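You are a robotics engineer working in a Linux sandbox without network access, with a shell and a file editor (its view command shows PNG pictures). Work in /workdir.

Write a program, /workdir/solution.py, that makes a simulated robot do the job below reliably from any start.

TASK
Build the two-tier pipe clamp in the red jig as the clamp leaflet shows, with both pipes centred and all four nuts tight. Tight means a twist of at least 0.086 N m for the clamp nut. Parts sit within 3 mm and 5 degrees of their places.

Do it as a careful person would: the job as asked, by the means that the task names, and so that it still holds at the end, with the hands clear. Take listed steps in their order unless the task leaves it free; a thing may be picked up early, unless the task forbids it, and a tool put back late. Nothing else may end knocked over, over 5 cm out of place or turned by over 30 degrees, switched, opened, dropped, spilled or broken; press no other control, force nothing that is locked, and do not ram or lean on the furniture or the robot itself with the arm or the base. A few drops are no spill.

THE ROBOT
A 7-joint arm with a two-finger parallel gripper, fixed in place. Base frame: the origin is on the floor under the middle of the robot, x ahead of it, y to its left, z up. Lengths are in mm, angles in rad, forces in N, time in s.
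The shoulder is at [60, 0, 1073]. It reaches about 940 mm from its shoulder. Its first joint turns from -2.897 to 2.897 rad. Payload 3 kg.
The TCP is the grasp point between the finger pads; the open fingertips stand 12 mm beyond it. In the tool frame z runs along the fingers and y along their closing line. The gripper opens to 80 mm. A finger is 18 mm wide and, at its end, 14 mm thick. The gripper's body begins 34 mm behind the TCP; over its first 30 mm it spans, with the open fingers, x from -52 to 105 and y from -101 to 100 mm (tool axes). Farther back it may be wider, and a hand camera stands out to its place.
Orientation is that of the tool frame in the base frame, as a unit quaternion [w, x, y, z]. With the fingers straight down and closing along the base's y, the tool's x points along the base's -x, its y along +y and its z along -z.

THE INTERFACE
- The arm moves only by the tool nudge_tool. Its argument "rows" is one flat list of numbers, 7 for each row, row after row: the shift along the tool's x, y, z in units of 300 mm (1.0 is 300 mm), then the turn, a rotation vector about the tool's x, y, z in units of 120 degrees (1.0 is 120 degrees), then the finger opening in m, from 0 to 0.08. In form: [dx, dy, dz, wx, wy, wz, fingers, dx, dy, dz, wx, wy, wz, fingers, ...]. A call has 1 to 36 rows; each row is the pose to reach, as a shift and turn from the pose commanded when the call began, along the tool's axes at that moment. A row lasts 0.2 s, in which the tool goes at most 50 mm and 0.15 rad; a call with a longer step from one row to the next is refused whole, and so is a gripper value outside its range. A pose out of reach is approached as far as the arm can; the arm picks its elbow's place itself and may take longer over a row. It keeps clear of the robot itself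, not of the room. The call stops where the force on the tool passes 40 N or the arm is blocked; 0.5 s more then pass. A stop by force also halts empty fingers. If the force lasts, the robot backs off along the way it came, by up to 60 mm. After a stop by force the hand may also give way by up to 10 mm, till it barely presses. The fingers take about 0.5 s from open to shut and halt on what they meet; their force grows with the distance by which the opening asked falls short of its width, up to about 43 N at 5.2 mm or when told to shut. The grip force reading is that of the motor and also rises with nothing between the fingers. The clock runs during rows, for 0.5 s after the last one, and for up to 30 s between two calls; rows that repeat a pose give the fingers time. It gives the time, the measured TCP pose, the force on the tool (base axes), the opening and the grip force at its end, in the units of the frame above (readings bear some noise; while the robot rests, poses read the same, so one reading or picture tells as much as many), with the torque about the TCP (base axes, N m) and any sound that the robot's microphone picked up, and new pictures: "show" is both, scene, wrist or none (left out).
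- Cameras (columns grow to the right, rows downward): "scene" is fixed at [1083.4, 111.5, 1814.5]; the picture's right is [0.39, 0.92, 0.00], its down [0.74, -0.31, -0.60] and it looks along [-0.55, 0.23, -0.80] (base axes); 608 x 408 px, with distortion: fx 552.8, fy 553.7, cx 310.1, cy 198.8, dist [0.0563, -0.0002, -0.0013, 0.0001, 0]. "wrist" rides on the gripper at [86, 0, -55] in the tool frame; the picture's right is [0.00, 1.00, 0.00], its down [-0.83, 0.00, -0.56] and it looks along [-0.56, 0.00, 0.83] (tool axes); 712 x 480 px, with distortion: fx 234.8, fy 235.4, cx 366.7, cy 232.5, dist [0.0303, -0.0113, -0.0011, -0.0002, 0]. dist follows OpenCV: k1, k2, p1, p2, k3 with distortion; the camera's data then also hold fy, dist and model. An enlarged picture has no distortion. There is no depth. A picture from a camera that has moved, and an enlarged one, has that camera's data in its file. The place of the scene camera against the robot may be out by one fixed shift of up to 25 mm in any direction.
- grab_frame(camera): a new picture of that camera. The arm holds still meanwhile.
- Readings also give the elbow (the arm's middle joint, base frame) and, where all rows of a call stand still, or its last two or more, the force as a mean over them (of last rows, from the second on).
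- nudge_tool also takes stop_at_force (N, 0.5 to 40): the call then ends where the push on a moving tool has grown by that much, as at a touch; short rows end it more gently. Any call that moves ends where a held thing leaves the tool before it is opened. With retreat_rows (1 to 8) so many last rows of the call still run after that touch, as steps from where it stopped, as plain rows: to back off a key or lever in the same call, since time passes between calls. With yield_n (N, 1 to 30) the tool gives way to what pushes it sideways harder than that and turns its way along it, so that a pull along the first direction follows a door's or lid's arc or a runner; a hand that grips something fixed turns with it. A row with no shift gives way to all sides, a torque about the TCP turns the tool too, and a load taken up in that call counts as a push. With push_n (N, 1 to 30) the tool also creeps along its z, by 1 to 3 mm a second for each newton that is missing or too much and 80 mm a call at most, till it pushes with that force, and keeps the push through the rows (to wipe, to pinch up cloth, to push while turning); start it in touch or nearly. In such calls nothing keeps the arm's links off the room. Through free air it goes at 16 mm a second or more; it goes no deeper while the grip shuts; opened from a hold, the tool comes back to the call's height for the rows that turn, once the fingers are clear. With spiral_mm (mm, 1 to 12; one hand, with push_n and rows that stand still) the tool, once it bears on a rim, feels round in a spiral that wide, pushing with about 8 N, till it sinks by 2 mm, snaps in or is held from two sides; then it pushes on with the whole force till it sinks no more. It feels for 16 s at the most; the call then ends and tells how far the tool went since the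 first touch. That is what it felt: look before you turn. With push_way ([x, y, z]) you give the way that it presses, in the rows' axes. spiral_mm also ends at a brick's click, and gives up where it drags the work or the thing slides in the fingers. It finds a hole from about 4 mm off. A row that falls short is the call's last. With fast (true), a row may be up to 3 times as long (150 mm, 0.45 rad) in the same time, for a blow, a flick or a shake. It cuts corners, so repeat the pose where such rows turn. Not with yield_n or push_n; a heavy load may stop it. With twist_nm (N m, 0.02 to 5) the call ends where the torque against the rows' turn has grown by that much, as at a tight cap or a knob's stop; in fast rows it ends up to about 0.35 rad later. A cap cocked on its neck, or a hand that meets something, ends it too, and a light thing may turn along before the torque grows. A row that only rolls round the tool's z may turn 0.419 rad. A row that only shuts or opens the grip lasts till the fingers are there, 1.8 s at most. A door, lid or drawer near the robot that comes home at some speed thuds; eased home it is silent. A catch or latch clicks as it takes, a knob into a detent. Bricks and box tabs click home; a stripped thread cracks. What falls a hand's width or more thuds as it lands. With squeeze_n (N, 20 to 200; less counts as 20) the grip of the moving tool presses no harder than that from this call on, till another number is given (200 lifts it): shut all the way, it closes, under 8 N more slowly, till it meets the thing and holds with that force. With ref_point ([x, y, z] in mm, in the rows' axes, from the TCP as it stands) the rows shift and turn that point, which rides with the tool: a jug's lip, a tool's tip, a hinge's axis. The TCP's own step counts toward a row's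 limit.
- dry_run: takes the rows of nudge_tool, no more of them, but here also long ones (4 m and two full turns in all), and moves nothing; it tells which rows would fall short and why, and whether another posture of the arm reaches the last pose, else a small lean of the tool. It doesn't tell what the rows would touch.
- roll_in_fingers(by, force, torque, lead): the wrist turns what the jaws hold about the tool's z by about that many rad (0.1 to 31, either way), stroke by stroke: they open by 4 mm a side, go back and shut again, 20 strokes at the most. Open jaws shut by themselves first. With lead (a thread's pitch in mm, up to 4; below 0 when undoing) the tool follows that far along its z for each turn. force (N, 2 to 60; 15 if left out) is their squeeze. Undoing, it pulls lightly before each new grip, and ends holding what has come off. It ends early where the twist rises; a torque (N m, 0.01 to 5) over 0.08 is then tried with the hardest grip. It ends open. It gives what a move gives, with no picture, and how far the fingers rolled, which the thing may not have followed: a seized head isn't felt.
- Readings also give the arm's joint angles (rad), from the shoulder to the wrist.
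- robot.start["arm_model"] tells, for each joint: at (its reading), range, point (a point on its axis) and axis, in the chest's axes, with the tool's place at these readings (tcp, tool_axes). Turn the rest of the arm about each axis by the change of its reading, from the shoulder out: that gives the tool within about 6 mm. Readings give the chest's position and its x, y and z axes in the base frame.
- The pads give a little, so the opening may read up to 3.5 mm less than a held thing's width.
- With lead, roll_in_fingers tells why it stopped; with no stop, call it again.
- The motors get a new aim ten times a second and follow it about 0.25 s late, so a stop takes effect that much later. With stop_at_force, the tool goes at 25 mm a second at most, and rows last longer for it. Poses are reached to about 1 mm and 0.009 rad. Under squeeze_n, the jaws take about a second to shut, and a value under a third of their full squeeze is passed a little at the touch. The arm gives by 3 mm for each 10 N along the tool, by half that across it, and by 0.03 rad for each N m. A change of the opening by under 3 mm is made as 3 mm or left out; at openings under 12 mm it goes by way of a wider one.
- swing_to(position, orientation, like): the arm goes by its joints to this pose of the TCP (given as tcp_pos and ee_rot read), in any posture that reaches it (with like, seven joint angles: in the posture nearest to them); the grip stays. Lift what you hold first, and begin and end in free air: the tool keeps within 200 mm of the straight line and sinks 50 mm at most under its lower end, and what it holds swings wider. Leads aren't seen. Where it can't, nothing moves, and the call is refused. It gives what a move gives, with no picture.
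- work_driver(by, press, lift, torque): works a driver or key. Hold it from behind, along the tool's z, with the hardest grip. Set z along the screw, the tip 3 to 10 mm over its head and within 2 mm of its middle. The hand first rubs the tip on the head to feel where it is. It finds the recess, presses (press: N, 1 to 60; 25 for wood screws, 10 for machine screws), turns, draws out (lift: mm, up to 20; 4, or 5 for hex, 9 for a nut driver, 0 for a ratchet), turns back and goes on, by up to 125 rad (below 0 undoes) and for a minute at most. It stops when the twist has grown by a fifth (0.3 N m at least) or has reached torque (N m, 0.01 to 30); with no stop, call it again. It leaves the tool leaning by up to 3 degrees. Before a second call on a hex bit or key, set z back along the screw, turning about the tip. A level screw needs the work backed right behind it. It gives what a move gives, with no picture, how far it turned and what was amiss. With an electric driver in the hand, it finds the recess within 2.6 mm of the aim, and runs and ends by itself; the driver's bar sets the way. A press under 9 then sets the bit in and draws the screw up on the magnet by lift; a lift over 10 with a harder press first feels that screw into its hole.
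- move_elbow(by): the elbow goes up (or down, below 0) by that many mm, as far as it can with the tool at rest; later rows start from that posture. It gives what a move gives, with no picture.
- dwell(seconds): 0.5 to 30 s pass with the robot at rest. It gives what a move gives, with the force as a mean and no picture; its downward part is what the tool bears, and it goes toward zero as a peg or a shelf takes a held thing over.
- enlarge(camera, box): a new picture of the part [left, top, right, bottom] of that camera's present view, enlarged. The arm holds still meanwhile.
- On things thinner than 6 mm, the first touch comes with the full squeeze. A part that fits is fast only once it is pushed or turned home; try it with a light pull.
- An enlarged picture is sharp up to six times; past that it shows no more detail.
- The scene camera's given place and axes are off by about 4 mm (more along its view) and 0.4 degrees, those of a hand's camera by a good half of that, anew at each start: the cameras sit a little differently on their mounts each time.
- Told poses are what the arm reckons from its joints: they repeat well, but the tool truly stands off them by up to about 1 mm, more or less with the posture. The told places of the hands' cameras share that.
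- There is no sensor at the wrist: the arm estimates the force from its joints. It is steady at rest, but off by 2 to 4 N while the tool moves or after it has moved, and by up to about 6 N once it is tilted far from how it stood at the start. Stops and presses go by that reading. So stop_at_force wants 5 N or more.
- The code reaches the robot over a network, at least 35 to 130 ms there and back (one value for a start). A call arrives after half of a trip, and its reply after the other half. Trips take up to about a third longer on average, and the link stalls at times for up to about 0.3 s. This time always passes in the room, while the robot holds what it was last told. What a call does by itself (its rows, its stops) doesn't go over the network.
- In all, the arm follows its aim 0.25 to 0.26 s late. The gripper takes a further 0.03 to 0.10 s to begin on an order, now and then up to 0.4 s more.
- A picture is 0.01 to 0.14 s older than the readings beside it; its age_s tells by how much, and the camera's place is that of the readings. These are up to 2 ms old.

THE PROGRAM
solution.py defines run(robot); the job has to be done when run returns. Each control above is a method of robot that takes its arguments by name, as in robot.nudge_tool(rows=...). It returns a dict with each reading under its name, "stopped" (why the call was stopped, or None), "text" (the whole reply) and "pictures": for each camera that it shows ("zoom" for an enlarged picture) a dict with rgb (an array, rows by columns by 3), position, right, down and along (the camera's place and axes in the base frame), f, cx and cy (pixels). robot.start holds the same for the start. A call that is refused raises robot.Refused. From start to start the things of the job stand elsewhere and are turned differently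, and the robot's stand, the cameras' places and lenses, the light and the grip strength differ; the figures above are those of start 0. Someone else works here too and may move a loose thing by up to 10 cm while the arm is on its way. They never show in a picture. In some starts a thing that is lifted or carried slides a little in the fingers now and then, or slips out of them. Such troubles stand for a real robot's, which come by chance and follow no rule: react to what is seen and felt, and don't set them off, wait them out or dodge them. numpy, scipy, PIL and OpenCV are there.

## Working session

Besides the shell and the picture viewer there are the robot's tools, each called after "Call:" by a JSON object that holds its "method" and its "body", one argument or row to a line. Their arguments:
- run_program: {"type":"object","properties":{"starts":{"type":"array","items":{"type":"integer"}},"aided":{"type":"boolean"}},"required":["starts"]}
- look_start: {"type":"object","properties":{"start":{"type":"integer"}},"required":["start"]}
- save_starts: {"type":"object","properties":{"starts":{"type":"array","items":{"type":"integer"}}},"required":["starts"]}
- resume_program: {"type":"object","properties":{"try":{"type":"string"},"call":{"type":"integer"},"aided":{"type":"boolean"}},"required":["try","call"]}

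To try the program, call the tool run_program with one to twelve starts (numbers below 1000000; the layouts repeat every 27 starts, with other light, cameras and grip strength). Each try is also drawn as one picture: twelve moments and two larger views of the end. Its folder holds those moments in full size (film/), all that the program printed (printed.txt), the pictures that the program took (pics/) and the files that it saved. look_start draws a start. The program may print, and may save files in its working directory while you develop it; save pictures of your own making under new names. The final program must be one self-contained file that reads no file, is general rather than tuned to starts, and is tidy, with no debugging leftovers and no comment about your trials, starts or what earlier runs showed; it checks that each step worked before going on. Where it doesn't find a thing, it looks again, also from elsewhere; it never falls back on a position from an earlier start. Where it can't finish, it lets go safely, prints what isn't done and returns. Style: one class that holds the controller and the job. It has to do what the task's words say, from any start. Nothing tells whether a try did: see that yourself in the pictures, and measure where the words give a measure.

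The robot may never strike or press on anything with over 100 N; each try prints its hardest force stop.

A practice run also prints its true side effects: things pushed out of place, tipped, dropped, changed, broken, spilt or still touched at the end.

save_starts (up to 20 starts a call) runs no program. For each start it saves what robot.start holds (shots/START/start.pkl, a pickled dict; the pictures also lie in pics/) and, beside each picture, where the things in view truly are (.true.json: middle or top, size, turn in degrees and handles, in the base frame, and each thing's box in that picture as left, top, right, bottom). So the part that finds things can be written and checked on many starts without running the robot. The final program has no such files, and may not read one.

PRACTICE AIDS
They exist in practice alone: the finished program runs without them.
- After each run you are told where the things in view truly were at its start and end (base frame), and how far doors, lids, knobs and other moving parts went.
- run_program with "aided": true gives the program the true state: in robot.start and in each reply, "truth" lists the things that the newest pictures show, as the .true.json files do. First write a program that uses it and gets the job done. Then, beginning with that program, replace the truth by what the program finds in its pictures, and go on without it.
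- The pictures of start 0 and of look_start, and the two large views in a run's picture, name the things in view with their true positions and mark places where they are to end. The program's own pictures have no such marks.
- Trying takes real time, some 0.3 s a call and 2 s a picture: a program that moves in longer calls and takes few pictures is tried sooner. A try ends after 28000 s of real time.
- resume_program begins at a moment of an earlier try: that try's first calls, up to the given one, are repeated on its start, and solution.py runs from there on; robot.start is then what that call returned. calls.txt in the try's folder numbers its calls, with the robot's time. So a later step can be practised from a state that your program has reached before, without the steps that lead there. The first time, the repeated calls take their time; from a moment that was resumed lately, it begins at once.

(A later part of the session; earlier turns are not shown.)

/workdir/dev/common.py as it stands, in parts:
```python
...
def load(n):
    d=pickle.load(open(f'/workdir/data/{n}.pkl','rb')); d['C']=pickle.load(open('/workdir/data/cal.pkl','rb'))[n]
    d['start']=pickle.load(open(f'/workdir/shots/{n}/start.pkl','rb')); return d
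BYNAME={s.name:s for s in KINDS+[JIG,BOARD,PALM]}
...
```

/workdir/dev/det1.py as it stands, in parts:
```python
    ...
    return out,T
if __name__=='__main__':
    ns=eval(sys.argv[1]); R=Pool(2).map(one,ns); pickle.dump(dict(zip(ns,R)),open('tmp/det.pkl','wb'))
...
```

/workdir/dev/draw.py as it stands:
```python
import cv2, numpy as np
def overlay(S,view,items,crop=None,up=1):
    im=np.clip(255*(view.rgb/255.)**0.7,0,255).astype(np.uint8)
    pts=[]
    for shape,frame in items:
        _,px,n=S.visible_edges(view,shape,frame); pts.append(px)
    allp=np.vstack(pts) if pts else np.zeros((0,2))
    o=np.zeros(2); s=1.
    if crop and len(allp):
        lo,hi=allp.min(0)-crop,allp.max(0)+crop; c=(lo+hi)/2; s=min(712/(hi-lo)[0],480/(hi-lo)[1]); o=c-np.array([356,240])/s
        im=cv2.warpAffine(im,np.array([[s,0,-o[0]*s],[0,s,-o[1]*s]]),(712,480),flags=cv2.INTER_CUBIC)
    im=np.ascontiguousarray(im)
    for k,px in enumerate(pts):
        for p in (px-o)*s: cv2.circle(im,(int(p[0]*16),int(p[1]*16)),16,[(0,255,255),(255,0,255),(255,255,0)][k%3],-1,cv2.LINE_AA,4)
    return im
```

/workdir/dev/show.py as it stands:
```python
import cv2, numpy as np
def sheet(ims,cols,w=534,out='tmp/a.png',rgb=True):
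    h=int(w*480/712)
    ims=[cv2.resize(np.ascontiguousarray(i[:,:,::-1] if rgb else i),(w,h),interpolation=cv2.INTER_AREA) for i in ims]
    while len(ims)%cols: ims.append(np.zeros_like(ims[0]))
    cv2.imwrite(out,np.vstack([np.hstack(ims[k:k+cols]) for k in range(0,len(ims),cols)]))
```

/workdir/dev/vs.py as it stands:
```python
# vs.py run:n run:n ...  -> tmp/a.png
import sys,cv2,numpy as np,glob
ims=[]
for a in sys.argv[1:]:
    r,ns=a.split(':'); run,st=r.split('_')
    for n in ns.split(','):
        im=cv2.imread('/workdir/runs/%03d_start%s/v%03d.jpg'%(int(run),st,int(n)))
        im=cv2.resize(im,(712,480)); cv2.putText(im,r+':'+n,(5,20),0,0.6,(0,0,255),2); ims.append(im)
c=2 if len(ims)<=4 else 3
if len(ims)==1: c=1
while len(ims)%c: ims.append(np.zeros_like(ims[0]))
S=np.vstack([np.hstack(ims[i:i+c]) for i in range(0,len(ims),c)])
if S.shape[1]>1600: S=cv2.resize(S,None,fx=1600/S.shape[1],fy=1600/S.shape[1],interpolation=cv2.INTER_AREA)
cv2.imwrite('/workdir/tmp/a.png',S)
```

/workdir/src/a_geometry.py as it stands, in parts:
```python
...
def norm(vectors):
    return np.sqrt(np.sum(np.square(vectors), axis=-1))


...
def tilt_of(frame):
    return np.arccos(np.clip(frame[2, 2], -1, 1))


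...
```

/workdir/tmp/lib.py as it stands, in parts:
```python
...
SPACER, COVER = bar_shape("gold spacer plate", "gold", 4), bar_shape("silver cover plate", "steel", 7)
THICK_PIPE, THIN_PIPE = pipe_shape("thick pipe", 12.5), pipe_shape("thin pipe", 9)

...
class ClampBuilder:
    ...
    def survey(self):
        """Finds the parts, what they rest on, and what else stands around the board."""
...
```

Call:
{"method": "run_program", "body": {
  "starts": [0,1,2,3,4,5,6,7,8,9,10,11]
}}

```text
start 0: the program ran to its end; ended at 112 s after 79 calls; force stops 0; side effects: none; picture: runs/018_start0/film.png
truly, at the start (base frame, mm): red clamp jig middle [347.0, 474.0, 760.0], turned 3.0 degrees; stud plate middle [342.0, 584.0, 807.0], turned 3.0 degrees; green half shell middle [218.0, 357.0, 759.0], turned 3.0 degrees; thick steel pipe middle [353.0, 359.0, 761.0], turned -88.0 degrees; green half shell middle [213.0, 462.0, 759.0], turned 3.0 degrees; gold spacer plate middle [488.0, 371.0, 759.0], turned 3.0 degrees; gold spacer plate middle [548.0, 374.0, 759.0], turned 3.0 degrees; black half shell middle [98.0, 449.0, 757.0], turned 104.0 degrees; black half shell middle [6.0, 419.0, 748.0], turned -13.0 degrees; thin steel pipe middle [532.0, 593.0, 758.0], turned 93.0 degrees; black half shell middle [207.0, 567.0, 757.0], turned 3.0 degrees; black half shell middle [148.0, 564.0, 757.0], turned 3.0 degrees; silver cover plate middle [483.0, 471.0, 760.0], turned 3.0 degrees; silver cover plate middle [543.0, 474.0, 760.0], turned 3.0 degrees; clamp nut middle [643.0, 550.0, 748.0], turned -12.0 degrees; clamp nut middle [590.0, 652.0, 749.0], turned -106.0 degrees
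truly, at the end (base frame, mm): red clamp jig middle [347.0, 474.0, 760.0], turned 3.0 degrees; stud plate middle [342.0, 584.0, 807.0], turned 3.0 degrees; green half shell middle [218.0, 357.0, 759.0], turned 3.0 degrees; green half shell middle [167.0, 299.0, 758.0], turned 14.0 degrees; thick steel pipe middle [353.0, 359.0, 761.0], turned -88.0 degrees; green half shell middle [98.0, 351.0, 759.0], turned 3.0 degrees; green half shell middle [213.0, 462.0, 759.0], turned 3.0 degrees; gold spacer plate middle [488.0, 371.0, 759.0], turned 3.0 degrees; gold spacer plate middle [548.0, 374.0, 759.0], turned 3.0 degrees; black half shell middle [98.0, 449.0, 757.0], turned 104.0 degrees; black half shell middle [6.0, 419.0, 748.0], turned -13.0 degrees; thin steel pipe middle [532.0, 593.0, 758.0], turned 93.0 degrees; black half shell middle [207.0, 567.0, 757.0], turned 3.0 degrees; black half shell middle [148.0, 564.0, 757.0], turned 3.0 degrees; silver cover plate middle [483.0, 471.0, 760.0], turned 3.0 degrees; silver cover plate middle [543.0, 474.0, 760.0], turned 3.0 degrees
searching nut
{}
built 0 real 293 []

start 1: the program ran to its end; ended at 55 s after 51 calls; force stops 0; side effects: none; picture: runs/018_start1/film.png
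truly, at the start (base frame, mm): red clamp jig middle [574.0, 37.0, 760.0], turned -51.0 degrees; stud plate middle [660.0, 105.0, 807.0], turned -51.0 degrees; green half shell middle [398.0, 100.0, 759.0], turned -66.0 degrees; green half shell middle [337.0, 261.0, 750.0], turned -80.0 degrees; thick steel pipe middle [484.0, -35.0, 761.0], turned -142.0 degrees; green half shell middle [329.0, 167.0, 759.0], turned -51.0 degrees; green half shell middle [486.0, 139.0, 759.0], turned -51.0 degrees; gold spacer plate middle [573.0, -138.0, 759.0], turned -51.0 degrees; gold spacer plate middle [610.0, -184.0, 759.0], turned -51.0 degrees; black half shell middle [448.0, 186.0, 757.0], turned -51.0 degrees; black half shell middle [533.0, 422.0, 748.0], turned -1.0 degrees; thin steel pipe middle [779.0, -43.0, 758.0], turned 39.0 degrees; black half shell middle [568.0, 204.0, 757.0], turned -51.0 degrees; black half shell middle [530.0, 251.0, 757.0], turned -51.0 degrees; silver cover plate middle [651.0, -75.0, 760.0], turned -51.0 degrees; silver cover plate middle [688.0, -122.0, 760.0], turned -51.0 degrees
truly, at the end (base frame, mm): red clamp jig middle [574.0, 37.0, 760.0], turned -51.0 degrees; stud plate middle [660.0, 105.0, 807.0], turned -51.0 degrees; green half shell middle [398.0, 100.0, 759.0], turned -66.0 degrees; green half shell middle [337.0, 261.0, 750.0], turned -80.0 degrees; thick steel pipe middle [484.0, -35.0, 761.0], turned -142.0 degrees; green half shell middle [329.0, 167.0, 759.0], turned -51.0 degrees; green half shell middle [486.0, 139.0, 759.0], turned -51.0 degrees; gold spacer plate middle [573.0, -138.0, 759.0], turned -51.0 degrees; gold spacer plate middle [610.0, -184.0, 759.0], turned -51.0 degrees; black half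 shell middle [448.0, 186.0, 757.0], turned -51.0 degrees; black half shell middle [533.0, 422.0, 748.0], turned -1.0 degrees; thin steel pipe middle [779.0, -43.0, 758.0], turned 39.0 degrees; black half shell middle [568.0, 204.0, 757.0], turned -51.0 degrees; black half shell middle [530.0, 251.0, 757.0], turned -51.0 degrees; silver cover plate middle [651.0, -75.0, 760.0], turned -51.0 degrees; silver cover plate middle [688.0, -122.0, 760.0], turned -51.0 degrees
{}
built 0 real 201 []

start 2: the program ran to its end; ended at 64 s after 59 calls; force stops 0; side effects: none; picture: runs/018_start2/film.png
truly, at the start (base frame, mm): red clamp jig middle [376.0, 487.0, 760.0], turned -1.0 degrees; stud plate middle [378.0, 597.0, 807.0], turned -1.0 degrees; green half shell middle [240.0, 379.0, 759.0], turned -1.0 degrees; green half shell middle [180.0, 380.0, 759.0], turned -1.0 degrees; thick steel pipe middle [375.0, 372.0, 761.0], turned -91.0 degrees; green half shell middle [120.0, 381.0, 759.0], turned -1.0 degrees; green half shell middle [241.0, 484.0, 759.0], turned -1.0 degrees; gold spacer plate middle [510.0, 375.0, 759.0], turned -1.0 degrees; gold spacer plate middle [570.0, 375.0, 759.0], turned -1.0 degrees; black half shell middle [181.0, 485.0, 757.0], turned -1.0 degrees; black half shell middle [123.0, 546.0, 757.0], turned -155.0 degrees; thin steel pipe middle [568.0, 595.0, 758.0], turned 89.0 degrees; black half shell middle [243.0, 589.0, 757.0], turned -1.0 degrees; black half shell middle [183.0, 590.0, 757.0], turned -1.0 degrees; silver cover plate middle [511.0, 475.0, 760.0], turned -1.0 degrees; silver cover plate middle [571.0, 475.0, 760.0], turned -1.0 degrees
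truly, at the end (base frame, mm): red clamp jig middle [376.0, 487.0, 760.0], turned -1.0 degrees; stud plate middle [378.0, 597.0, 807.0], turned -1.0 degrees; green half shell middle [240.0, 379.0, 759.0], turned -1.0 degrees; green half shell middle [180.0, 380.0, 759.0], turned -1.0 degrees; thick steel pipe middle [375.0, 372.0, 761.0], turned -91.0 degrees; green half shell middle [120.0, 381.0, 759.0], turned -1.0 degrees; green half shell middle [241.0, 484.0, 759.0], turned -1.0 degrees; gold spacer plate middle [510.0, 375.0, 759.0], turned -1.0 degrees; gold spacer plate middle [570.0, 375.0, 759.0], turned -1.0 degrees; black half shell middle [181.0, 485.0, 757.0], turned -1.0 degrees; black half shell middle [123.0, 546.0, 757.0], turned -155.0 degrees; thin steel pipe middle [568.0, 595.0, 758.0], turned 89.0 degrees; black half shell middle [243.0, 589.0, 757.0], turned -1.0 degrees; black half shell middle [183.0, 590.0, 757.0], turned -1.0 degrees; silver cover plate middle [511.0, 475.0, 760.0], turned -1.0 degrees; silver cover plate middle [571.0, 475.0, 760.0], turned -1.0 degrees
{}
built 0 real 233 []

start 3: the program ran to its end; ended at 154 s after 107 calls; force stops 0; side effects: none; picture: runs/018_start3/film.png
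truly, at the start (base frame, mm): red clamp jig middle [250.0, 650.0, 760.0], turned 6.0 degrees; stud plate middle [239.0, 760.0, 807.0], turned 6.0 degrees; green half shell middle [126.0, 537.0, 759.0], turned 6.0 degrees; green half shell middle [-55.0, 759.0, 759.0], turned -116.0 degrees; thick steel pipe middle [261.0, 536.0, 761.0], turned -85.0 degrees; green half shell middle [6.0, 516.0, 759.0], turned 6.0 degrees; green half shell middle [116.0, 632.0, 759.0], turned 6.0 degrees; gold spacer plate middle [395.0, 554.0, 759.0], turned 6.0 degrees; gold spacer plate middle [454.0, 560.0, 759.0], turned 6.0 degrees; black half shell middle [-10.0, 664.0, 757.0], turned 145.0 degrees; black half shell middle [-95.0, 470.0, 748.0], turned 8.0 degrees; thin steel pipe middle [428.0, 778.0, 758.0], turned 96.0 degrees; black half shell middle [106.0, 737.0, 757.0], turned 6.0 degrees; black half shell middle [46.0, 731.0, 757.0], turned 6.0 degrees; silver cover plate middle [385.0, 653.0, 760.0], turned 6.0 degrees; silver cover plate middle [445.0, 659.0, 760.0], turned 6.0 degrees
truly, at the end (base frame, mm): red clamp jig middle [250.0, 650.0, 760.0], turned 6.0 degrees; stud plate middle [239.0, 760.0, 807.0], turned 6.0 degrees; green half shell middle [126.0, 537.0, 759.0], turned 6.0 degrees; green half shell middle [-55.0, 759.0, 759.0], turned -116.0 degrees; thick steel pipe middle [261.0, 536.0, 761.0], turned -85.0 degrees; green half shell middle [6.0, 516.0, 759.0], turned 6.0 degrees; green half shell middle [116.0, 632.0, 759.0], turned 6.0 degrees; gold spacer plate middle [395.0, 554.0, 759.0], turned 6.0 degrees; gold spacer plate middle [454.0, 560.0, 759.0], turned 6.0 degrees; black half shell middle [-10.0, 664.0, 757.0], turned 145.0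 degrees; black half shell middle [-95.0, 470.0, 748.0], turned 8.0 degrees; thin steel pipe middle [428.0, 778.0, 758.0], turned 96.0 degrees; black half shell middle [106.0, 737.0, 757.0], turned 6.0 degrees; black half shell middle [46.0, 731.0, 757.0], turned 6.0 degrees; silver cover plate middle [385.0, 653.0, 760.0], turned 6.0 degrees; silver cover plate middle [445.0, 659.0, 760.0], turned 6.0 degrees
searching nut
{}
built 0 real 352 []

start 4: the program ran to its end; ended at 107 s after 84 calls; force stops 0; side effects: none; picture: runs/018_start4/film.png
truly, at the start (base frame, mm): red clamp jig middle [203.0, 595.0, 760.0], turned 6.0 degrees; stud plate middle [191.0, 704.0, 807.0], turned 6.0 degrees; green half shell middle [80.0, 471.0, 759.0], turned 6.0 degrees; green half shell middle [20.0, 465.0, 759.0], turned 6.0 degrees; thick steel pipe middle [215.0, 480.0, 761.0], turned -85.0 degrees; green half shell middle [-39.0, 459.0, 759.0], turned 6.0 degrees; green half shell middle [69.0, 575.0, 759.0], turned 6.0 degrees; gold spacer plate middle [348.0, 499.0, 759.0], turned 6.0 degrees; gold spacer plate middle [408.0, 506.0, 759.0], turned 6.0 degrees; black half shell middle [-147.0, 504.0, 748.0], turned -15.0 degrees; black half shell middle [-131.0, 409.0, 748.0], turned -99.0 degrees; thin steel pipe middle [380.0, 724.0, 758.0], turned 96.0 degrees; black half shell middle [58.0, 680.0, 757.0], turned 6.0 degrees; black half shell middle [-2.0, 674.0, 757.0], turned 6.0 degrees; silver cover plate middle [338.0, 599.0, 760.0], turned 6.0 degrees; silver cover plate middle [398.0, 605.0, 760.0], turned 6.0 degrees
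truly, at the end (base frame, mm): red clamp jig middle [203.0, 595.0, 760.0], turned 6.0 degrees; stud plate middle [191.0, 704.0, 807.0], turned 6.0 degrees; green half shell middle [80.0, 471.0, 759.0], turned 6.0 degrees; green half shell middle [20.0, 465.0, 759.0], turned 6.0 degrees; thick steel pipe middle [215.0, 480.0, 761.0], turned -85.0 degrees; green half shell middle [-39.0, 459.0, 759.0], turned 6.0 degrees; green half shell middle [69.0, 575.0, 759.0], turned 6.0 degrees; gold spacer plate middle [348.0, 499.0, 759.0], turned 6.0 degrees; gold spacer plate middle [408.0, 506.0, 759.0], turned 6.0 degrees; black half shell middle [-147.0, 504.0, 748.0], turned -15.0 degrees; black half shell middle [-131.0, 409.0, 748.0], turned -99.0 degrees; thin steel pipe middle [380.0, 724.0, 758.0], turned 96.0 degrees; black half shell middle [58.0, 680.0, 757.0], turned 6.0 degrees; black half shell middle [-2.0, 674.0, 757.0], turned 6.0 degrees; silver cover plate middle [338.0, 599.0, 760.0], turned 6.0 degrees; silver cover plate middle [398.0, 605.0, 760.0], turned 6.0 degrees
searching thin pipe
{}
built 0 real 282 []

start 5: the program ran to its end; ended at 58 s after 48 calls; force stops 0; side effects: none; picture: runs/018_start5/film.png
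truly, at the start (base frame, mm): red clamp jig middle [237.0, 441.0, 760.0], turned -1.0 degrees; stud plate middle [239.0, 551.0, 807.0], turned -1.0 degrees; green half shell middle [101.0, 333.0, 759.0], turned -1.0 degrees; green half shell middle [-112.0, 392.0, 750.0], turned -15.0 degrees; thick steel pipe middle [236.0, 326.0, 761.0], turned -91.0 degrees; green half shell middle [-19.0, 335.0, 759.0], turned -1.0 degrees; green half shell middle [102.0, 438.0, 759.0], turned -1.0 degrees; gold spacer plate middle [371.0, 329.0, 759.0], turned -1.0 degrees; gold spacer plate middle [431.0, 329.0, 759.0], turned -1.0 degrees; black half shell middle [55.0, 348.0, 757.0], turned 5.0 degrees; black half shell middle [-93.0, 308.0, 752.0], turned -70.0 degrees; thin steel pipe middle [429.0, 549.0, 758.0], turned 89.0 degrees; black half shell middle [104.0, 543.0, 757.0], turned -1.0 degrees; black half shell middle [44.0, 544.0, 757.0], turned -1.0 degrees; silver cover plate middle [372.0, 429.0, 760.0], turned -1.0 degrees; silver cover plate middle [432.0, 428.0, 760.0], turned -1.0 degrees
truly, at the end (base frame, mm): red clamp jig middle [237.0, 441.0, 760.0], turned -1.0 degrees; stud plate middle [239.0, 551.0, 807.0], turned -1.0 degrees; green half shell middle [101.0, 333.0, 759.0], turned -1.0 degrees; green half shell middle [-112.0, 392.0, 750.0], turned -15.0 degrees; thick steel pipe middle [236.0, 326.0, 761.0], turned -91.0 degrees; green half shell middle [-19.0, 335.0, 759.0], turned -1.0 degrees; green half shell middle [102.0, 438.0, 759.0], turned -1.0 degrees; gold spacer plate middle [371.0, 329.0, 759.0], turned -1.0 degrees; gold spacer plate middle [431.0, 329.0, 759.0], turned -1.0 degrees; black half shell middle [55.0, 348.0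, 757.0], turned 5.0 degrees; black half shell middle [-93.0, 308.0, 752.0], turned -70.0 degrees; thin steel pipe middle [429.0, 549.0, 758.0], turned 89.0 degrees; black half shell middle [104.0, 543.0, 757.0], turned -1.0 degrees; black half shell middle [44.0, 544.0, 757.0], turned -1.0 degrees; silver cover plate middle [372.0, 429.0, 760.0], turned -1.0 degrees; silver cover plate middle [432.0, 428.0, 760.0], turned -1.0 degrees
{}
built 0 real 203 []

start 6: the program ran to its end; ended at 74 s after 57 calls; force stops 0; side effects: none; picture: runs/018_start6/film.png
truly, at the start (base frame, mm): red clamp jig middle [450.0, 528.0, 760.0], turned -43.0 degrees; stud plate middle [525.0, 608.0, 807.0], turned -43.0 degrees; green half shell middle [222.0, 504.0, 755.0], turned 47.0 degrees; green half shell middle [261.0, 663.0, 759.0], turned 82.0 degrees; thick steel pipe middle [371.0, 444.0, 761.0], turned -134.0 degrees; green half shell middle [188.0, 622.0, 759.0], turned -43.0 degrees; green half shell middle [348.0, 616.0, 759.0], turned -43.0 degrees; gold spacer plate middle [473.0, 355.0, 759.0], turned -43.0 degrees; gold spacer plate middle [517.0, 314.0, 759.0], turned -43.0 degrees; black half shell middle [166.0, 737.0, 748.0], turned 107.0 degrees; black half shell middle [296.0, 782.0, 757.0], turned 86.0 degrees; thin steel pipe middle [664.0, 478.0, 758.0], turned 47.0 degrees; black half shell middle [420.0, 693.0, 757.0], turned -43.0 degrees; black half shell middle [376.0, 734.0, 757.0], turned -43.0 degrees; silver cover plate middle [542.0, 428.0, 760.0], turned -43.0 degrees; silver cover plate middle [585.0, 387.0, 760.0], turned -43.0 degrees
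truly, at the end (base frame, mm): red clamp jig middle [450.0, 528.0, 760.0], turned -43.0 degrees; green half shell middle [222.0, 504.0, 755.0], turned 47.0 degrees; green half shell middle [261.0, 663.0, 759.0], turned 82.0 degrees; thick steel pipe middle [371.0, 444.0, 761.0], turned -134.0 degrees; green half shell middle [188.0, 622.0, 759.0], turned -43.0 degrees; green half shell middle [348.0, 616.0, 759.0], turned -43.0 degrees; gold spacer plate middle [473.0, 355.0, 759.0], turned -43.0 degrees; gold spacer plate middle [517.0, 314.0, 759.0], turned -43.0 degrees; black half shell middle [166.0, 737.0, 748.0], turned 107.0 degrees; black half shell middle [296.0, 782.0, 757.0], turned 86.0 degrees; black half shell middle [376.0, 734.0, 757.0], turned -43.0 degrees; clamp nut middle [781.0, 252.0, 744.0], turned 87.0 degrees; clamp nut middle [798.0, 411.0, 744.0], turned 111.0 degrees; clamp nut middle [724.0, 311.0, 744.0], turned 44.0 degrees; clamp nut middle [620.0, 232.0, 744.0], turned 132.0 degrees; yellow t-shirt middle [130.0, 877.0, 769.0], its own corners (two of the hem, then the upper outer ends) [[82.0, 856.0, 742.0], [131.0, 900.0, 741.0], [173.0, 954.0, 741.0], [113.0, 804.0, 741.0]], the middle of its top edge [178.0, 907.0, 762.0], 20% lying open
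searching green half shell
{}
built 0 real 228 []

start 7: the program ran to its end; ended at 58 s after 51 calls; force stops 0; side effects: none; picture: runs/018_start7/film.png
truly, at the start (base frame, mm): red clamp jig middle [201.0, 488.0, 760.0], turned 6.0 degrees; stud plate middle [190.0, 597.0, 807.0], turned 6.0 degrees; green half shell middle [76.0, 337.0, 759.0], turned -84.0 degrees; green half shell middle [-161.0, 359.0, 750.0], turned -61.0 degrees; thick steel pipe middle [213.0, 373.0, 761.0], turned -85.0 degrees; green half shell middle [-41.0, 352.0, 759.0], turned 6.0 degrees; green half shell middle [67.0, 469.0, 759.0], turned 6.0 degrees; gold spacer plate middle [347.0, 392.0, 759.0], turned 6.0 degrees; gold spacer plate middle [407.0, 398.0, 759.0], turned 6.0 degrees; black half shell middle [-66.0, 551.0, 757.0], turned -140.0 degrees; black half shell middle [-99.0, 451.0, 755.0], turned -94.0 degrees; thin steel pipe middle [379.0, 617.0, 758.0], turned 96.0 degrees; black half shell middle [57.0, 573.0, 757.0], turned 6.0 degrees; black half shell middle [-3.0, 567.0, 757.0], turned 6.0 degrees; silver cover plate middle [337.0, 492.0, 760.0], turned 6.0 degrees; silver cover plate middle [396.0, 498.0, 760.0], turned 6.0 degrees
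truly, at the end (base frame, mm): red clamp jig middle [201.0, 488.0, 760.0], turned 6.0 degrees; stud plate middle [190.0, 597.0, 807.0], turned 6.0 degrees; green half shell middle [76.0, 337.0, 759.0], turned -84.0 degrees; green half shell middle [-161.0, 359.0, 750.0], turned -61.0 degrees; thick steel pipe middle [213.0, 373.0, 761.0], turned -85.0 degrees; green half shell middle [-41.0, 352.0, 759.0], turned 6.0 degrees; green half shell middle [67.0, 469.0, 759.0], turned 6.0 degrees; gold spacer plate middle [347.0, 392.0, 759.0], turned 6.0 degrees; gold spacer plate middle [407.0, 398.0, 759.0], turned 6.0 degrees; black half shell middle [-66.0, 551.0, 757.0], turned -140.0 degrees; black half shell middle [-99.0, 451.0, 755.0], turned -94.0 degrees; thin steel pipe middle [379.0, 617.0, 758.0], turned 96.0 degrees; black half shell middle [57.0, 573.0, 757.0], turned 6.0 degrees; black half shell middle [-3.0, 567.0, 757.0], turned 6.0 degrees; silver cover plate middle [337.0, 492.0, 760.0], turned 6.0 degrees; silver cover plate middle [396.0, 498.0, 760.0], turned 6.0 degrees
{}
built 0 real 195 []

start 8: the program ran to its end; ended at 66 s after 58 calls; force stops 0; side effects: none; picture: runs/018_start8/film.png
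truly, at the start (base frame, mm): red clamp jig middle [238.0, 542.0, 760.0], turned 176.0 degrees; stud plate middle [212.0, 657.0, 807.0], turned 6.0 degrees; green half shell middle [104.0, 403.0, 759.0], turned -129.0 degrees; green half shell middle [29.0, 399.0, 759.0], turned -176.0 degrees; thick steel pipe middle [237.0, 433.0, 761.0], turned -84.0 degrees; green half shell middle [-17.0, 410.0, 759.0], turned 6.0 degrees; green half shell middle [90.0, 528.0, 759.0], turned 6.0 degrees; gold spacer plate middle [370.0, 453.0, 759.0], turned 6.0 degrees; gold spacer plate middle [430.0, 459.0, 759.0], turned 6.0 degrees; black half shell middle [-73.0, 654.0, 757.0], turned 77.0 degrees; black half shell middle [18.0, 527.0, 757.0], turned 143.0 degrees; thin steel pipe middle [401.0, 678.0, 758.0], turned 96.0 degrees; black half shell middle [79.0, 632.0, 757.0], turned 6.0 degrees; black half shell middle [19.0, 626.0, 757.0], turned 6.0 degrees; silver cover plate middle [359.0, 552.0, 760.0], turned 6.0 degrees; silver cover plate middle [419.0, 559.0, 760.0], turned 6.0 degrees
truly, at the end (base frame, mm): red clamp jig middle [238.0, 542.0, 760.0], turned 176.0 degrees; stud plate middle [212.0, 657.0, 807.0], turned 6.0 degrees; green half shell middle [104.0, 403.0, 759.0], turned -129.0 degrees; green half shell middle [29.0, 399.0, 759.0], turned -176.0 degrees; thick steel pipe middle [237.0, 433.0, 761.0], turned -84.0 degrees; green half shell middle [-17.0, 410.0, 759.0], turned 6.0 degrees; green half shell middle [90.0, 528.0, 759.0], turned 6.0 degrees; gold spacer plate middle [370.0, 453.0, 759.0], turned 6.0 degrees; gold spacer plate middle [430.0, 459.0, 759.0], turned 6.0 degrees; black half shell middle [-73.0, 654.0, 757.0],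 turned 77.0 degrees; black half shell middle [18.0, 527.0, 757.0], turned 143.0 degrees; thin steel pipe middle [401.0, 678.0, 758.0], turned 96.0 degrees; black half shell middle [79.0, 632.0, 757.0], turned 6.0 degrees; black half shell middle [19.0, 626.0, 757.0], turned 6.0 degrees; silver cover plate middle [359.0, 552.0, 760.0], turned 6.0 degrees; silver cover plate middle [419.0, 559.0, 760.0], turned 6.0 degrees
{}
built 0 real 221 []

start 9: the program ran to its end; ended at 55 s after 49 calls; force stops 0; side effects: none; picture: runs/018_start9/film.png
truly, at the start (base frame, mm): red clamp jig middle [185.0, 471.0, 760.0], turned 6.0 degrees; stud plate middle [174.0, 581.0, 807.0], turned 6.0 degrees; green half shell middle [124.0, 295.0, 756.0], turned 98.0 degrees; green half shell middle [-126.0, 335.0, 750.0], turned -150.0 degrees; thick steel pipe middle [198.0, 357.0, 761.0], turned -84.0 degrees; green half shell middle [-56.0, 334.0, 759.0], turned 6.0 degrees; green half shell middle [52.0, 452.0, 759.0], turned 6.0 degrees; gold spacer plate middle [332.0, 377.0, 759.0], turned 6.0 degrees; gold spacer plate middle [391.0, 383.0, 759.0], turned 6.0 degrees; black half shell middle [9.0, 353.0, 757.0], turned 155.0 degrees; black half shell middle [-134.0, 474.0, 753.0], turned 119.0 degrees; thin steel pipe middle [362.0, 601.0, 758.0], turned 96.0 degrees; black half shell middle [40.0, 556.0, 757.0], turned 6.0 degrees; black half shell middle [-19.0, 550.0, 757.0], turned 6.0 degrees; silver cover plate middle [321.0, 476.0, 760.0], turned 6.0 degrees; silver cover plate middle [380.0, 483.0, 760.0], turned 6.0 degrees
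truly, at the end (base frame, mm): red clamp jig middle [185.0, 471.0, 760.0], turned 6.0 degrees; stud plate middle [174.0, 581.0, 807.0], turned 6.0 degrees; green half shell middle [124.0, 295.0, 756.0], turned 98.0 degrees; green half shell middle [-126.0, 335.0, 750.0], turned -150.0 degrees; thick steel pipe middle [198.0, 357.0, 761.0], turned -84.0 degrees; green half shell middle [-56.0, 334.0, 759.0], turned 6.0 degrees; green half shell middle [52.0, 452.0, 759.0], turned 6.0 degrees; gold spacer plate middle [332.0, 377.0, 759.0], turned 6.0 degrees; gold spacer plate middle [391.0, 383.0, 759.0], turned 6.0 degrees; black half shell middle [9.0, 353.0, 757.0], turned 155.0 degrees; black half shell middle [-134.0, 474.0, 753.0], turned 119.0 degrees; thin steel pipe middle [362.0, 601.0, 758.0], turned 96.0 degrees; black half shell middle [40.0, 556.0, 757.0], turned 6.0 degrees; black half shell middle [-19.0, 550.0, 757.0], turned 6.0 degrees; silver cover plate middle [321.0, 476.0, 760.0], turned 6.0 degrees; silver cover plate middle [380.0, 483.0, 760.0], turned 6.0 degrees
{}
built 0 real 192 []

start 10: the program ran to its end; ended at 123 s after 77 calls; force stops 0; side effects: none; picture: runs/018_start10/film.png
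truly, at the start (base frame, mm): red clamp jig middle [331.0, 527.0, 760.0], turned -41.0 degrees; stud plate middle [404.0, 610.0, 807.0], turned -41.0 degrees; green half shell middle [157.0, 533.0, 759.0], turned -41.0 degrees; green half shell middle [139.0, 587.0, 759.0], turned 149.0 degrees; thick steel pipe middle [256.0, 440.0, 761.0], turned -132.0 degrees; green half shell middle [67.0, 612.0, 759.0], turned -41.0 degrees; green half shell middle [226.0, 612.0, 759.0], turned -41.0 degrees; gold spacer plate middle [361.0, 355.0, 759.0], turned -41.0 degrees; gold spacer plate middle [406.0, 316.0, 759.0], turned -41.0 degrees; black half shell middle [177.0, 805.0, 754.0], turned 132.0 degrees; black half shell middle [2.0, 681.0, 748.0], turned 139.0 degrees; thin steel pipe middle [547.0, 485.0, 758.0], turned 49.0 degrees; black half shell middle [295.0, 691.0, 757.0], turned -41.0 degrees; black half shell middle [250.0, 730.0, 757.0], turned -41.0 degrees; silver cover plate middle [426.0, 431.0, 760.0], turned -41.0 degrees; silver cover plate middle [472.0, 391.0, 760.0], turned -41.0 degrees
truly, at the end (base frame, mm): red clamp jig middle [331.0, 527.0, 760.0], turned -41.0 degrees; stud plate middle [404.0, 610.0, 807.0], turned -41.0 degrees; green half shell middle [157.0, 533.0, 759.0], turned -41.0 degrees; green half shell middle [139.0, 587.0, 759.0], turned 149.0 degrees; thick steel pipe middle [256.0, 440.0, 761.0], turned -132.0 degrees; green half shell middle [226.0, 612.0, 759.0], turned -41.0 degrees; gold spacer plate middle [361.0, 355.0, 759.0], turned -41.0 degrees; gold spacer plate middle [406.0, 316.0, 759.0], turned -41.0 degrees; black half shell middle [177.0, 805.0, 754.0], turned 132.0 degrees; thin steel pipe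 middle [547.0, 485.0, 758.0], turned 49.0 degrees; black half shell middle [295.0, 691.0, 757.0], turned -41.0 degrees; black half shell middle [250.0, 730.0, 757.0], turned -41.0 degrees; silver cover plate middle [426.0, 431.0, 760.0], turned -41.0 degrees; silver cover plate middle [472.0, 391.0, 760.0], turned -41.0 degrees; clamp nut middle [704.0, 414.0, 744.0], turned -112.0 degrees; clamp nut middle [549.0, 304.0, 744.0], turned 17.0 degrees
searching nut
{}
built 0 real 300 []

start 11: the program ran to its end; ended at 54 s after 48 calls; force stops 0; side effects: none; picture: runs/018_start11/film.png
truly, at the start (base frame, mm): red clamp jig middle [384.0, 426.0, 760.0], turned -7.0 degrees; stud plate middle [397.0, 535.0, 807.0], turned -7.0 degrees; green half shell middle [236.0, 333.0, 759.0], turned -7.0 degrees; green half shell middle [155.0, 562.0, 759.0], turned 171.0 degrees; thick steel pipe middle [370.0, 312.0, 761.0], turned -97.0 degrees; green half shell middle [117.0, 348.0, 759.0], turned -7.0 degrees; green half shell middle [249.0, 437.0, 759.0], turned -7.0 degrees; gold spacer plate middle [504.0, 300.0, 759.0], turned -7.0 degrees; gold spacer plate middle [564.0, 293.0, 759.0], turned -7.0 degrees; black half shell middle [137.0, 460.0, 757.0], turned -93.0 degrees; black half shell middle [94.0, 558.0, 753.0], turned -2.0 degrees; thin steel pipe middle [585.0, 512.0, 758.0], turned 83.0 degrees; black half shell middle [262.0, 542.0, 757.0], turned -7.0 degrees; black half shell middle [202.0, 549.0, 757.0], turned -7.0 degrees; silver cover plate middle [516.0, 400.0, 760.0], turned -7.0 degrees; silver cover plate middle [576.0, 392.0, 760.0], turned -7.0 degrees
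truly, at the end (base frame, mm): red clamp jig middle [384.0, 426.0, 760.0], turned -7.0 degrees; stud plate middle [397.0, 535.0, 807.0], turned -7.0 degrees; green half shell middle [236.0, 333.0, 759.0], turned -7.0 degrees; green half shell middle [155.0, 562.0, 759.0], turned 171.0 degrees; thick steel pipe middle [370.0, 312.0, 761.0], turned -97.0 degrees; green half shell middle [117.0, 348.0, 759.0], turned -7.0 degrees; green half shell middle [249.0, 437.0, 759.0], turned -7.0 degrees; gold spacer plate middle [504.0, 300.0, 759.0], turned -7.0 degrees; gold spacer plate middle [564.0, 293.0, 759.0], turned -7.0 degrees; black half shell middle [137.0, 460.0, 757.0], turned -93.0 degrees; black half shell middle [94.0, 558.0, 753.0], turned -2.0 degrees; thin steel pipe middle [585.0, 512.0, 758.0], turned 83.0 degrees; black half shell middle [262.0, 542.0, 757.0], turned -7.0 degrees; black half shell middle [202.0, 549.0, 757.0], turned -7.0 degrees; silver cover plate middle [516.0, 400.0, 760.0], turned -7.0 degrees; silver cover plate middle [576.0, 392.0, 760.0], turned -7.0 degrees
{}
built 0 real 187 []
```

```bash
cd /workdir/dev && python3 -c "
from common import *
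d=load(0); print(d.keys()); print(d['things'][:2] if isinstance(d['things'],list) else list(d['things'].items())[:2]); print(len(d['things']))
"; ls ../runs/018_start0 | head -20; ls ../runs/018_start0/pics | head
```

```text
dict_keys(['board', 'cal', 'tiles', 'wides', 'mount', 'first', 'finger', 'things', 'log', 'C', 'start'])
[{'name': 'red clamp jig', 'centre': [347.0, 474.0, 760.0], 'size': [156.0, 88.0, 22.0], 'yaw': 3.0, 'tilt': 0, 'foot_top_z': [749.0, 771.0]}, {'name': 'stud plate', 'centre': [342.0, 584.0, 807.0], 'size': [130.0, 60.0, 96.0], 'yaw': 3.0, 'tilt': 0, 'foot_top_z': [759.0, 855.0]}]
16
calls.txt
film
film.png
log.txt
pics
printed.txt
solution.py
survey.pkl
v001.jpg
v001.pkl
v002.jpg
v002.pkl
v003.jpg
v004.jpg
v004.pkl
v005.jpg
v005.pkl
v006.jpg
v007.jpg
v007.pkl
000_scene.json
000_scene.png
000_wrist.json
000_wrist.png
002_zoom.json
002_zoom.png
004_scene.json
004_scene.png
006_wrist.json
006_wrist.png
```

```bash
cd /workdir/dev && cat > evs.py <<'E'
# evs.py RUN starts...: survey against the truth
from common import *
import json
def truth(n):
    d=load(n); T=[]
    def add(l):
        for t in l or []:
            if isinstance(t,dict) and 'centre' in t and not any(t['name']==u['name'] and np.abs(np.subtract(t['centre'],u['centre'])).max()<6 for u in T): T.append(t)
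    def walk(o):
        if isinstance(o,dict):
            if 'name' in o and 'centre' in o: add([o])
            else:
                for v in o.values(): walk(v)
        elif isinstance(o,(list,tuple)):
            for v in o: walk(v)
    walk({k:v for k,v in d.items() if k!='start'})
    for f in glob.glob(f'/workdir/shots/{n}/pics/*.true.json'): walk(json.load(open(f)))
    return T
NM={'thick steel pipe':'thick pipe','thin steel pipe':'thin pipe','clamp nut':'nut'}
if __name__=='__main__':
  run=int(sys.argv[1])
  for f in sorted(glob.glob('/workdir/runs/%03d_start*/survey.pkl'%run),key=lambda f:int(f.split('start')[1].split('/')[0])):
    n=int(f.split('start')[1].split('/')[0]); s=pickle.load(open(f,'rb')); T=[t for t in truth(n%27) if NM.get(t['name'],t['name']) in BYNAME]
    out=[]; used=set()
    for name,fr,m in s['loose']:
        c=[(norm(fr[:3,3]-t['centre']),i) for i,t in enumerate(T) if NM.get(t['name'],t['name'])==name]
        dd,i=min(c) if c else (999,0)
        if dd>12: out.append('GHOST %s %s m%.2f'%(name,fr[:3,3].round(),m)); continue
        used.add(i); t=T[i]
        if dd>3.5 or m<0.55: out.append('%s d%s m%.2f tilt %d/%s'%(name,(fr[:3,3]-t['centre']).round(1),m,np.degrees(tilt_of(fr)),t['tilt']))
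    out+=['MISSED %s %s'%(t['name'],t['centre']) for i,t in enumerate(T) if i not in used]
    print(n,len(s['loose']),len(T),'; '.join(out))
E
python3 evs.py 18; for s in 0 3 4 6 10; do echo == $s; grep -A0 SURVEY ../runs/018_start$s/log.txt | cut -c1-80; done
```

```text
0 19 15 GHOST nut [639. 410. 752.] m0.76; GHOST green half shell [ 97. 353. 759.] m0.83; GHOST green half shell [166. 301. 756.] m0.83; GHOST nut [708. 356. 743.] m0.72
1 19 15 GHOST nut [ 769. -176.  753.] m0.73; GHOST nut [ 728. -200.  753.] m0.70; GHOST nut [ 682. -305.  744.] m0.66; GHOST nut [ 520. -208.  744.] m0.71
2 19 15 GHOST nut [608. 628. 753.] m0.66; GHOST nut [711. 596. 744.] m0.56; GHOST nut [713. 339. 744.] m0.62; GHOST nut [704. 377. 744.] m0.60
3 19 15 GHOST nut [255. 460. 743.] m0.63; GHOST nut [627. 584. 743.] m0.63; GHOST nut [415. 488. 743.] m0.63; GHOST nut [546. 705. 748.] m0.58
4 19 15 GHOST nut [445. 689. 752.] m0.74; GHOST nut [485. 656. 752.] m0.76; GHOST nut [538. 674. 743.] m0.62; GHOST nut [597. 630. 743.] m0.61
5 19 15 GHOST nut [499. 493. 753.] m0.84; GHOST nut [598. 479. 744.] m0.66; GHOST nut [416. 250. 744.] m0.69; GHOST nut [485. 448. 753.] m0.70
6 19 15 GHOST nut [798. 410. 744.] m0.68; GHOST nut [724. 310. 744.] m0.62; GHOST nut [781. 251. 744.] m0.52; GHOST nut [620. 232. 744.] m0.56
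7 19 15 GHOST nut [390. 565. 753.] m0.74; GHOST nut [551. 618. 744.] m0.64; GHOST nut [477. 517. 753.] m0.72; GHOST nut [569. 521. 744.] m0.49
8 19 15 GHOST nut [404. 722. 754.] m0.71; GHOST nut [665. 593. 745.] m0.75; GHOST nut [519. 600. 749.] m0.77; GHOST nut [346. 363. 745.] m0.66
9 19 15 GHOST nut [564. 658. 744.] m0.62; GHOST nut [546. 700. 744.] m0.52; GHOST nut [528. 402. 744.] m0.57; GHOST nut [235. 285. 744.] m0.54
10 19 15 GHOST nut [704. 413. 745.] m0.58; GHOST nut [550. 303. 745.] m0.56; GHOST nut [681. 377. 745.] m0.61; GHOST nut [571. 348. 749.] m0.79
11 19 15 GHOST nut [630. 543. 753.] m0.68; GHOST nut [713. 478. 744.] m0.55; GHOST nut [762. 361. 744.] m0.72; GHOST nut [497. 225. 744.] m0.65
== 0
  67.9 SURVEY cpu 44.2 {'nut': 1} jig [346.2 476.7 759.4] y3.1 t0.0 board [342.3
== 3
  99.4 SURVEY cpu 66.9 {'nut': 1} jig [248.4 652.4 759.4] y5.6 t0.0 board [248.8
== 4
  72.2 SURVEY cpu 48.6 {'thin pipe': 1} jig [201.7 592.1 759.4] y5.7 t0.0 board 
== 6
  59.0 SURVEY cpu 33.1 {'green half shell': 1} jig [449.9 526.9 759.8] y136.9 t0
== 10
  66.7 SURVEY cpu 35.9 {'nut': 1} jig [333.  526.3 760.6] y138.9 t0.0 board [332
```

```bash
cd /workdir/runs && for s in 0 10; do echo == $s; grep -E "nut" 018_start$s/log.txt | sed -E 's/ +/ /g' | cut -c1-120 | tail -22; done; echo == 4; grep -E "pipe" 018_start4/log.txt | sed -E 's/ +/ /g'| cut -c1-120; echo == 6;  grep -E "green" 018_start6/log.txt | sed -E 's/ +/ /g'| cut -c1-120
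```

```text
== 0
 16.6 v15 settle nut m0.19 d [-1.7 -1.3 -4.2] a45.1 at [266.1 542.3 746.2] y51.7 t0.0
 31.5 v25 settle nut m0.72 d [ 0.1 -0.8 -0.9] a0.6 at [641.3 551.8 749.5] y55.3 t32.2
 31.5 v26 settle nut m0.21 d [-2.1 -1.4 4.5] a23.4 at [741.6 558.2 754.9] y-28.9 t49.5
 46.2 v36 settle nut m0.76 d [ 0.3 -0.6 4. ] a1.0 at [639. 410.3 754.4] y27.9 t0.0
 46.2 v37 settle nut m0.67 d [ 1.7 -0.9 -6.3] a0.9 at [707.7 355.2 744.1] y51.7 t0.0
 46.2 v38 settle nut m0.20 d [12.7 -8.7 31.5] a46.7 at [550.3 447.5 781.9] y54.2 t0.0
 67.9 SURVEY cpu 44.2 {'nut': 1} jig [346.2 476.7 759.4] y3.1 t0.0 board [342.3 474.7 743.9] y3.1 t0.0
 67.9 nut [303.4 61.1 3.4] y52.2 t32.2 m0.72
 67.9 nut [292.8 -80.1 8.5] y24.8 t0.0 m0.76
 67.9 nut [ 358.5 -139.1 -0.5] y48.6 t0.0 m0.67
 92.5 v54 settle nut m0.26 d [-2.6 -2.6 3.2] a3.6 at [483.5 706.9 758.1] y-148.2 t74.7
 100.8 v56 settle nut m0.72 d [ 1.3 -0.5 -6.2] a0.3 at [707.5 355.7 744.2] y51.6 t0.0
 100.8 v57 settle nut m0.70 d [ 2.5 -1.1 -11.4] a0.5 at [707.5 355.7 744.1] y-68.3 t0.0
 108.0 v59 settle nut m0.71 d [ 3.4 2.3 -4. ] a20.3 at [588.1 653. 751.6] y74.6 t44.2
== 10
 22.7 v12 settle nut m0.16 d [-1.6 2.1 -6.7] a2.3 at [365.8 683.8 744.9] y-29.1 t0.0
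 34.0 v20 settle nut m0.55 d [ 0.7 -0.5 -5.2] a0.2 at [679. 377.8 746.4] y51.5 t0.0
 34.0 v21 settle nut m0.58 d [ 1.3 -0.2 -5.6] a0.4 at [703.7 412.7 746. ] y8.4 t0.0
 34.0 v22 settle nut m0.17 d [20.6 -2.7 27.6] a33.8 at [453.4 444.7 779.2] y35.8 t0.0
 34.0 v23 settle nut m0.13 d [ -3.9 -6.4 -29.7] a41.3 at [564.2 340. 721.9] y78.4 t0.0
 34.0 v24 settle nut m0.17 d [18.9 2.3 33.9] a29.6 at [498.9 408.4 785.5] y43.1 t0.0
 50.5 v29 settle nut m0.56 d [ 0.7 0.2 -5.2] a2.8 at [549.6 302.8 746.4] y17.2 t0.0
 50.5 v30 settle nut m0.19 d [ 2.8 -15.3 33.1] a25.7 at [459.4 363. 784.7] y13.9 t0.0
 50.5 v31 settle nut m0.27 d [-6.5 2.8 12.9] a45.6 at [625.5 195.8 764.5] y51.0 t57.0
 66.7 SURVEY cpu 35.9 {'nut': 1} jig [333. 526.3 760.6] y138.9 t0.0 board [332.7 526.7 745.1] y-41.2 t0.0
 66.7 nut [359.2 115.9 -0.5] y92.7 t0.0 m0.55
 66.7 nut [354.6 158.7 -0.5] y49.6 t0.0 m0.58
 66.7 nut [310.9 -25.2 -0.5] y58.3 t0.0 m0.56
 109.8 v45 settle nut m0.55 d [ 0.9 0.3 -5.2] a2.6 at [549.7 302.8 746.4] y17.1 t0.0
 109.8 v46 settle nut m0.54 d [ 2.1 1.1 -10.4] a2.5 at [549.7 302.8 746.4] y17.1 t0.0
 109.8 v47 settle nut m0.54 d [ 2.1 1. -10.2] a2.2 at [549.7 302.8 746.6] y-162.9 t0.0
 117.3 v49 settle nut m0.52 d [ 1.7 0.2 -4.9] a1.5 at [704.6 412.2 746.7] y8.3 t0.0
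 117.3 v50 settle nut m0.55 d [ 1. -0.5 -5.4] a3.6 at [680. 377.3 746.2] y51.7 t0.0
 117.3 v51 settle nut m0.61 d [ 2.8 -0.6 -10.4] a3.7 at [680. 377.3 746.4] y-8.2 t0.0
 117.3 v52 settle nut m0.51 d [ 3.8 0.6 -9.9] a1.4 at [704.5 412.2 746.9] y8.4 t0.0
 117.3 v53 settle nut m0.79 d [-0.3 -0.7 -4.5] a180.0 at [570.7 348.3 752.2] y123.2 t90.0
== 4
 22.1 v11 settle thick pipe m0.19 d [ 2.6 -6.5 8. ] a0.0 at [138.7 819.4 771.8] y7.3 t0.0
 37.8 v21 settle thick pipe m0.27 d [ -3.4 -2.6 -16.1] a9.2 at [381.8 720.6 751.1] y9.0 t8.6
 37.8 v22 settle thin pipe m0.36 d [-1.6 2.3 13.2] a0.4 at [386.2 718.4 770.1] y6.2 t0.0
 37.8 v23 settle thin pipe m0.28 d [-3.5 4.9 -6.1] a0.0 at [311.5 841.6 754.4] y7.2 t0.0
 37.8 v24 settle thin pipe m0.23 d [-12.3 1.4 -3.3] a0.7 at [263.3 832.9 757.8] y15.7 t10.7
 53.0 v36 settle thick pipe m0.20 d [ 0.5 -1.8 5.6] a0.0 at [632.4 576.7 762. ] y7.8 t0.0
 53.0 v37 settle thick pipe m0.30 d [-2. 5.1 15.2] a0.0 at [586.3 426. 774.1] y5.6 t0.0
 64.1 v41 settle thick pipe m0.66 d [-0.1 0.2 -0. ] a0.0 at [213.8 478.3 759.8] y5.8 t0.0
 64.1 v42 settle thick pipe m0.38 d [-1. 0.6 1.2] a0.0 at [296.1 390.8 759.6] y5.7 t0.0
 64.1 v43 settle thin pipe m0.59 d [ 2.7 0.3 11.8] a8.9 at [216.7 477.8 767.2] y5.7 t8.9
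 72.2 SURVEY cpu 48.6 {'thin pipe': 1} jig [201.7 592.1 759.4] y5.7 t0.0 board [198.9 591.9 743.9] y5.9 t0.0
 72.2 thick pipe [ 3. -114.5 15.9] y-0.2 t0.0 m0.66
 95.1 v54 settle thin pipe m0.40 d [ 0.1 -0.1 9.6] a0.1 at [214. 477.5 765. ] y5.7 t0.0
 105.0 v58 settle thin pipe m0.75 d [-11.5 -0.4 0.8] a0.1 at [379.2 722.2 755.6] y5.7 t0.0
 105.0 v59 settle thin pipe m0.19 d [-1.3 0.7 -1.5] a0.0 at [312.2 836.9 760.2] y7.2 t0.0
 105.0 v60 settle thin pipe m0.21 d [ 1.6 1.1 -1.5] a7.8 at [277.8 834.2 758.1] y17.8 t13.2
== 6
 12.4 v4 settle green half shell m0.79 d [-0.3 1.1 1.9] a0.3 at [348.2 615.6 758.7] y-43.0 t180.0
 59.0 v33 settle green half shell m0.78 d [-0.8 0.2 2.8] a6.3 at [188.6 621.9 759.6] y-43.0 t180.0
 59.0 v34 settle green half shell m0.80 d [-0.3 0.2 1.5] a0.1 at [261.6 663.1 758.3] y81.8 t0.0
 59.0 SURVEY cpu 33.1 {'green half shell': 1} jig [449.9 526.9 759.8] y136.9 t0.0 board [449.7 527.8 744.3] y-43.2 t0.0
 59.0 green half shell [-134.1 -5.5 14.4] y0.2 t180.0 m0.79
 59.0 green half shell [-254.7 -110.1 15.3] y0.2 t180.0 m0.78
 59.0 green half shell [-229.7 -30.1 14. ] y124.9 t0.0 m0.80
 73.3 v39 settle green half shell m0.78 d [ 0.7 -1.5 -3. ] a0.5 at [222.5 503. 753.8] y47.4 t21.6
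```

```bash
cd /workdir/dev && python3 vs.py 18_4:22,41,58,43
```

```text
(no output)
```

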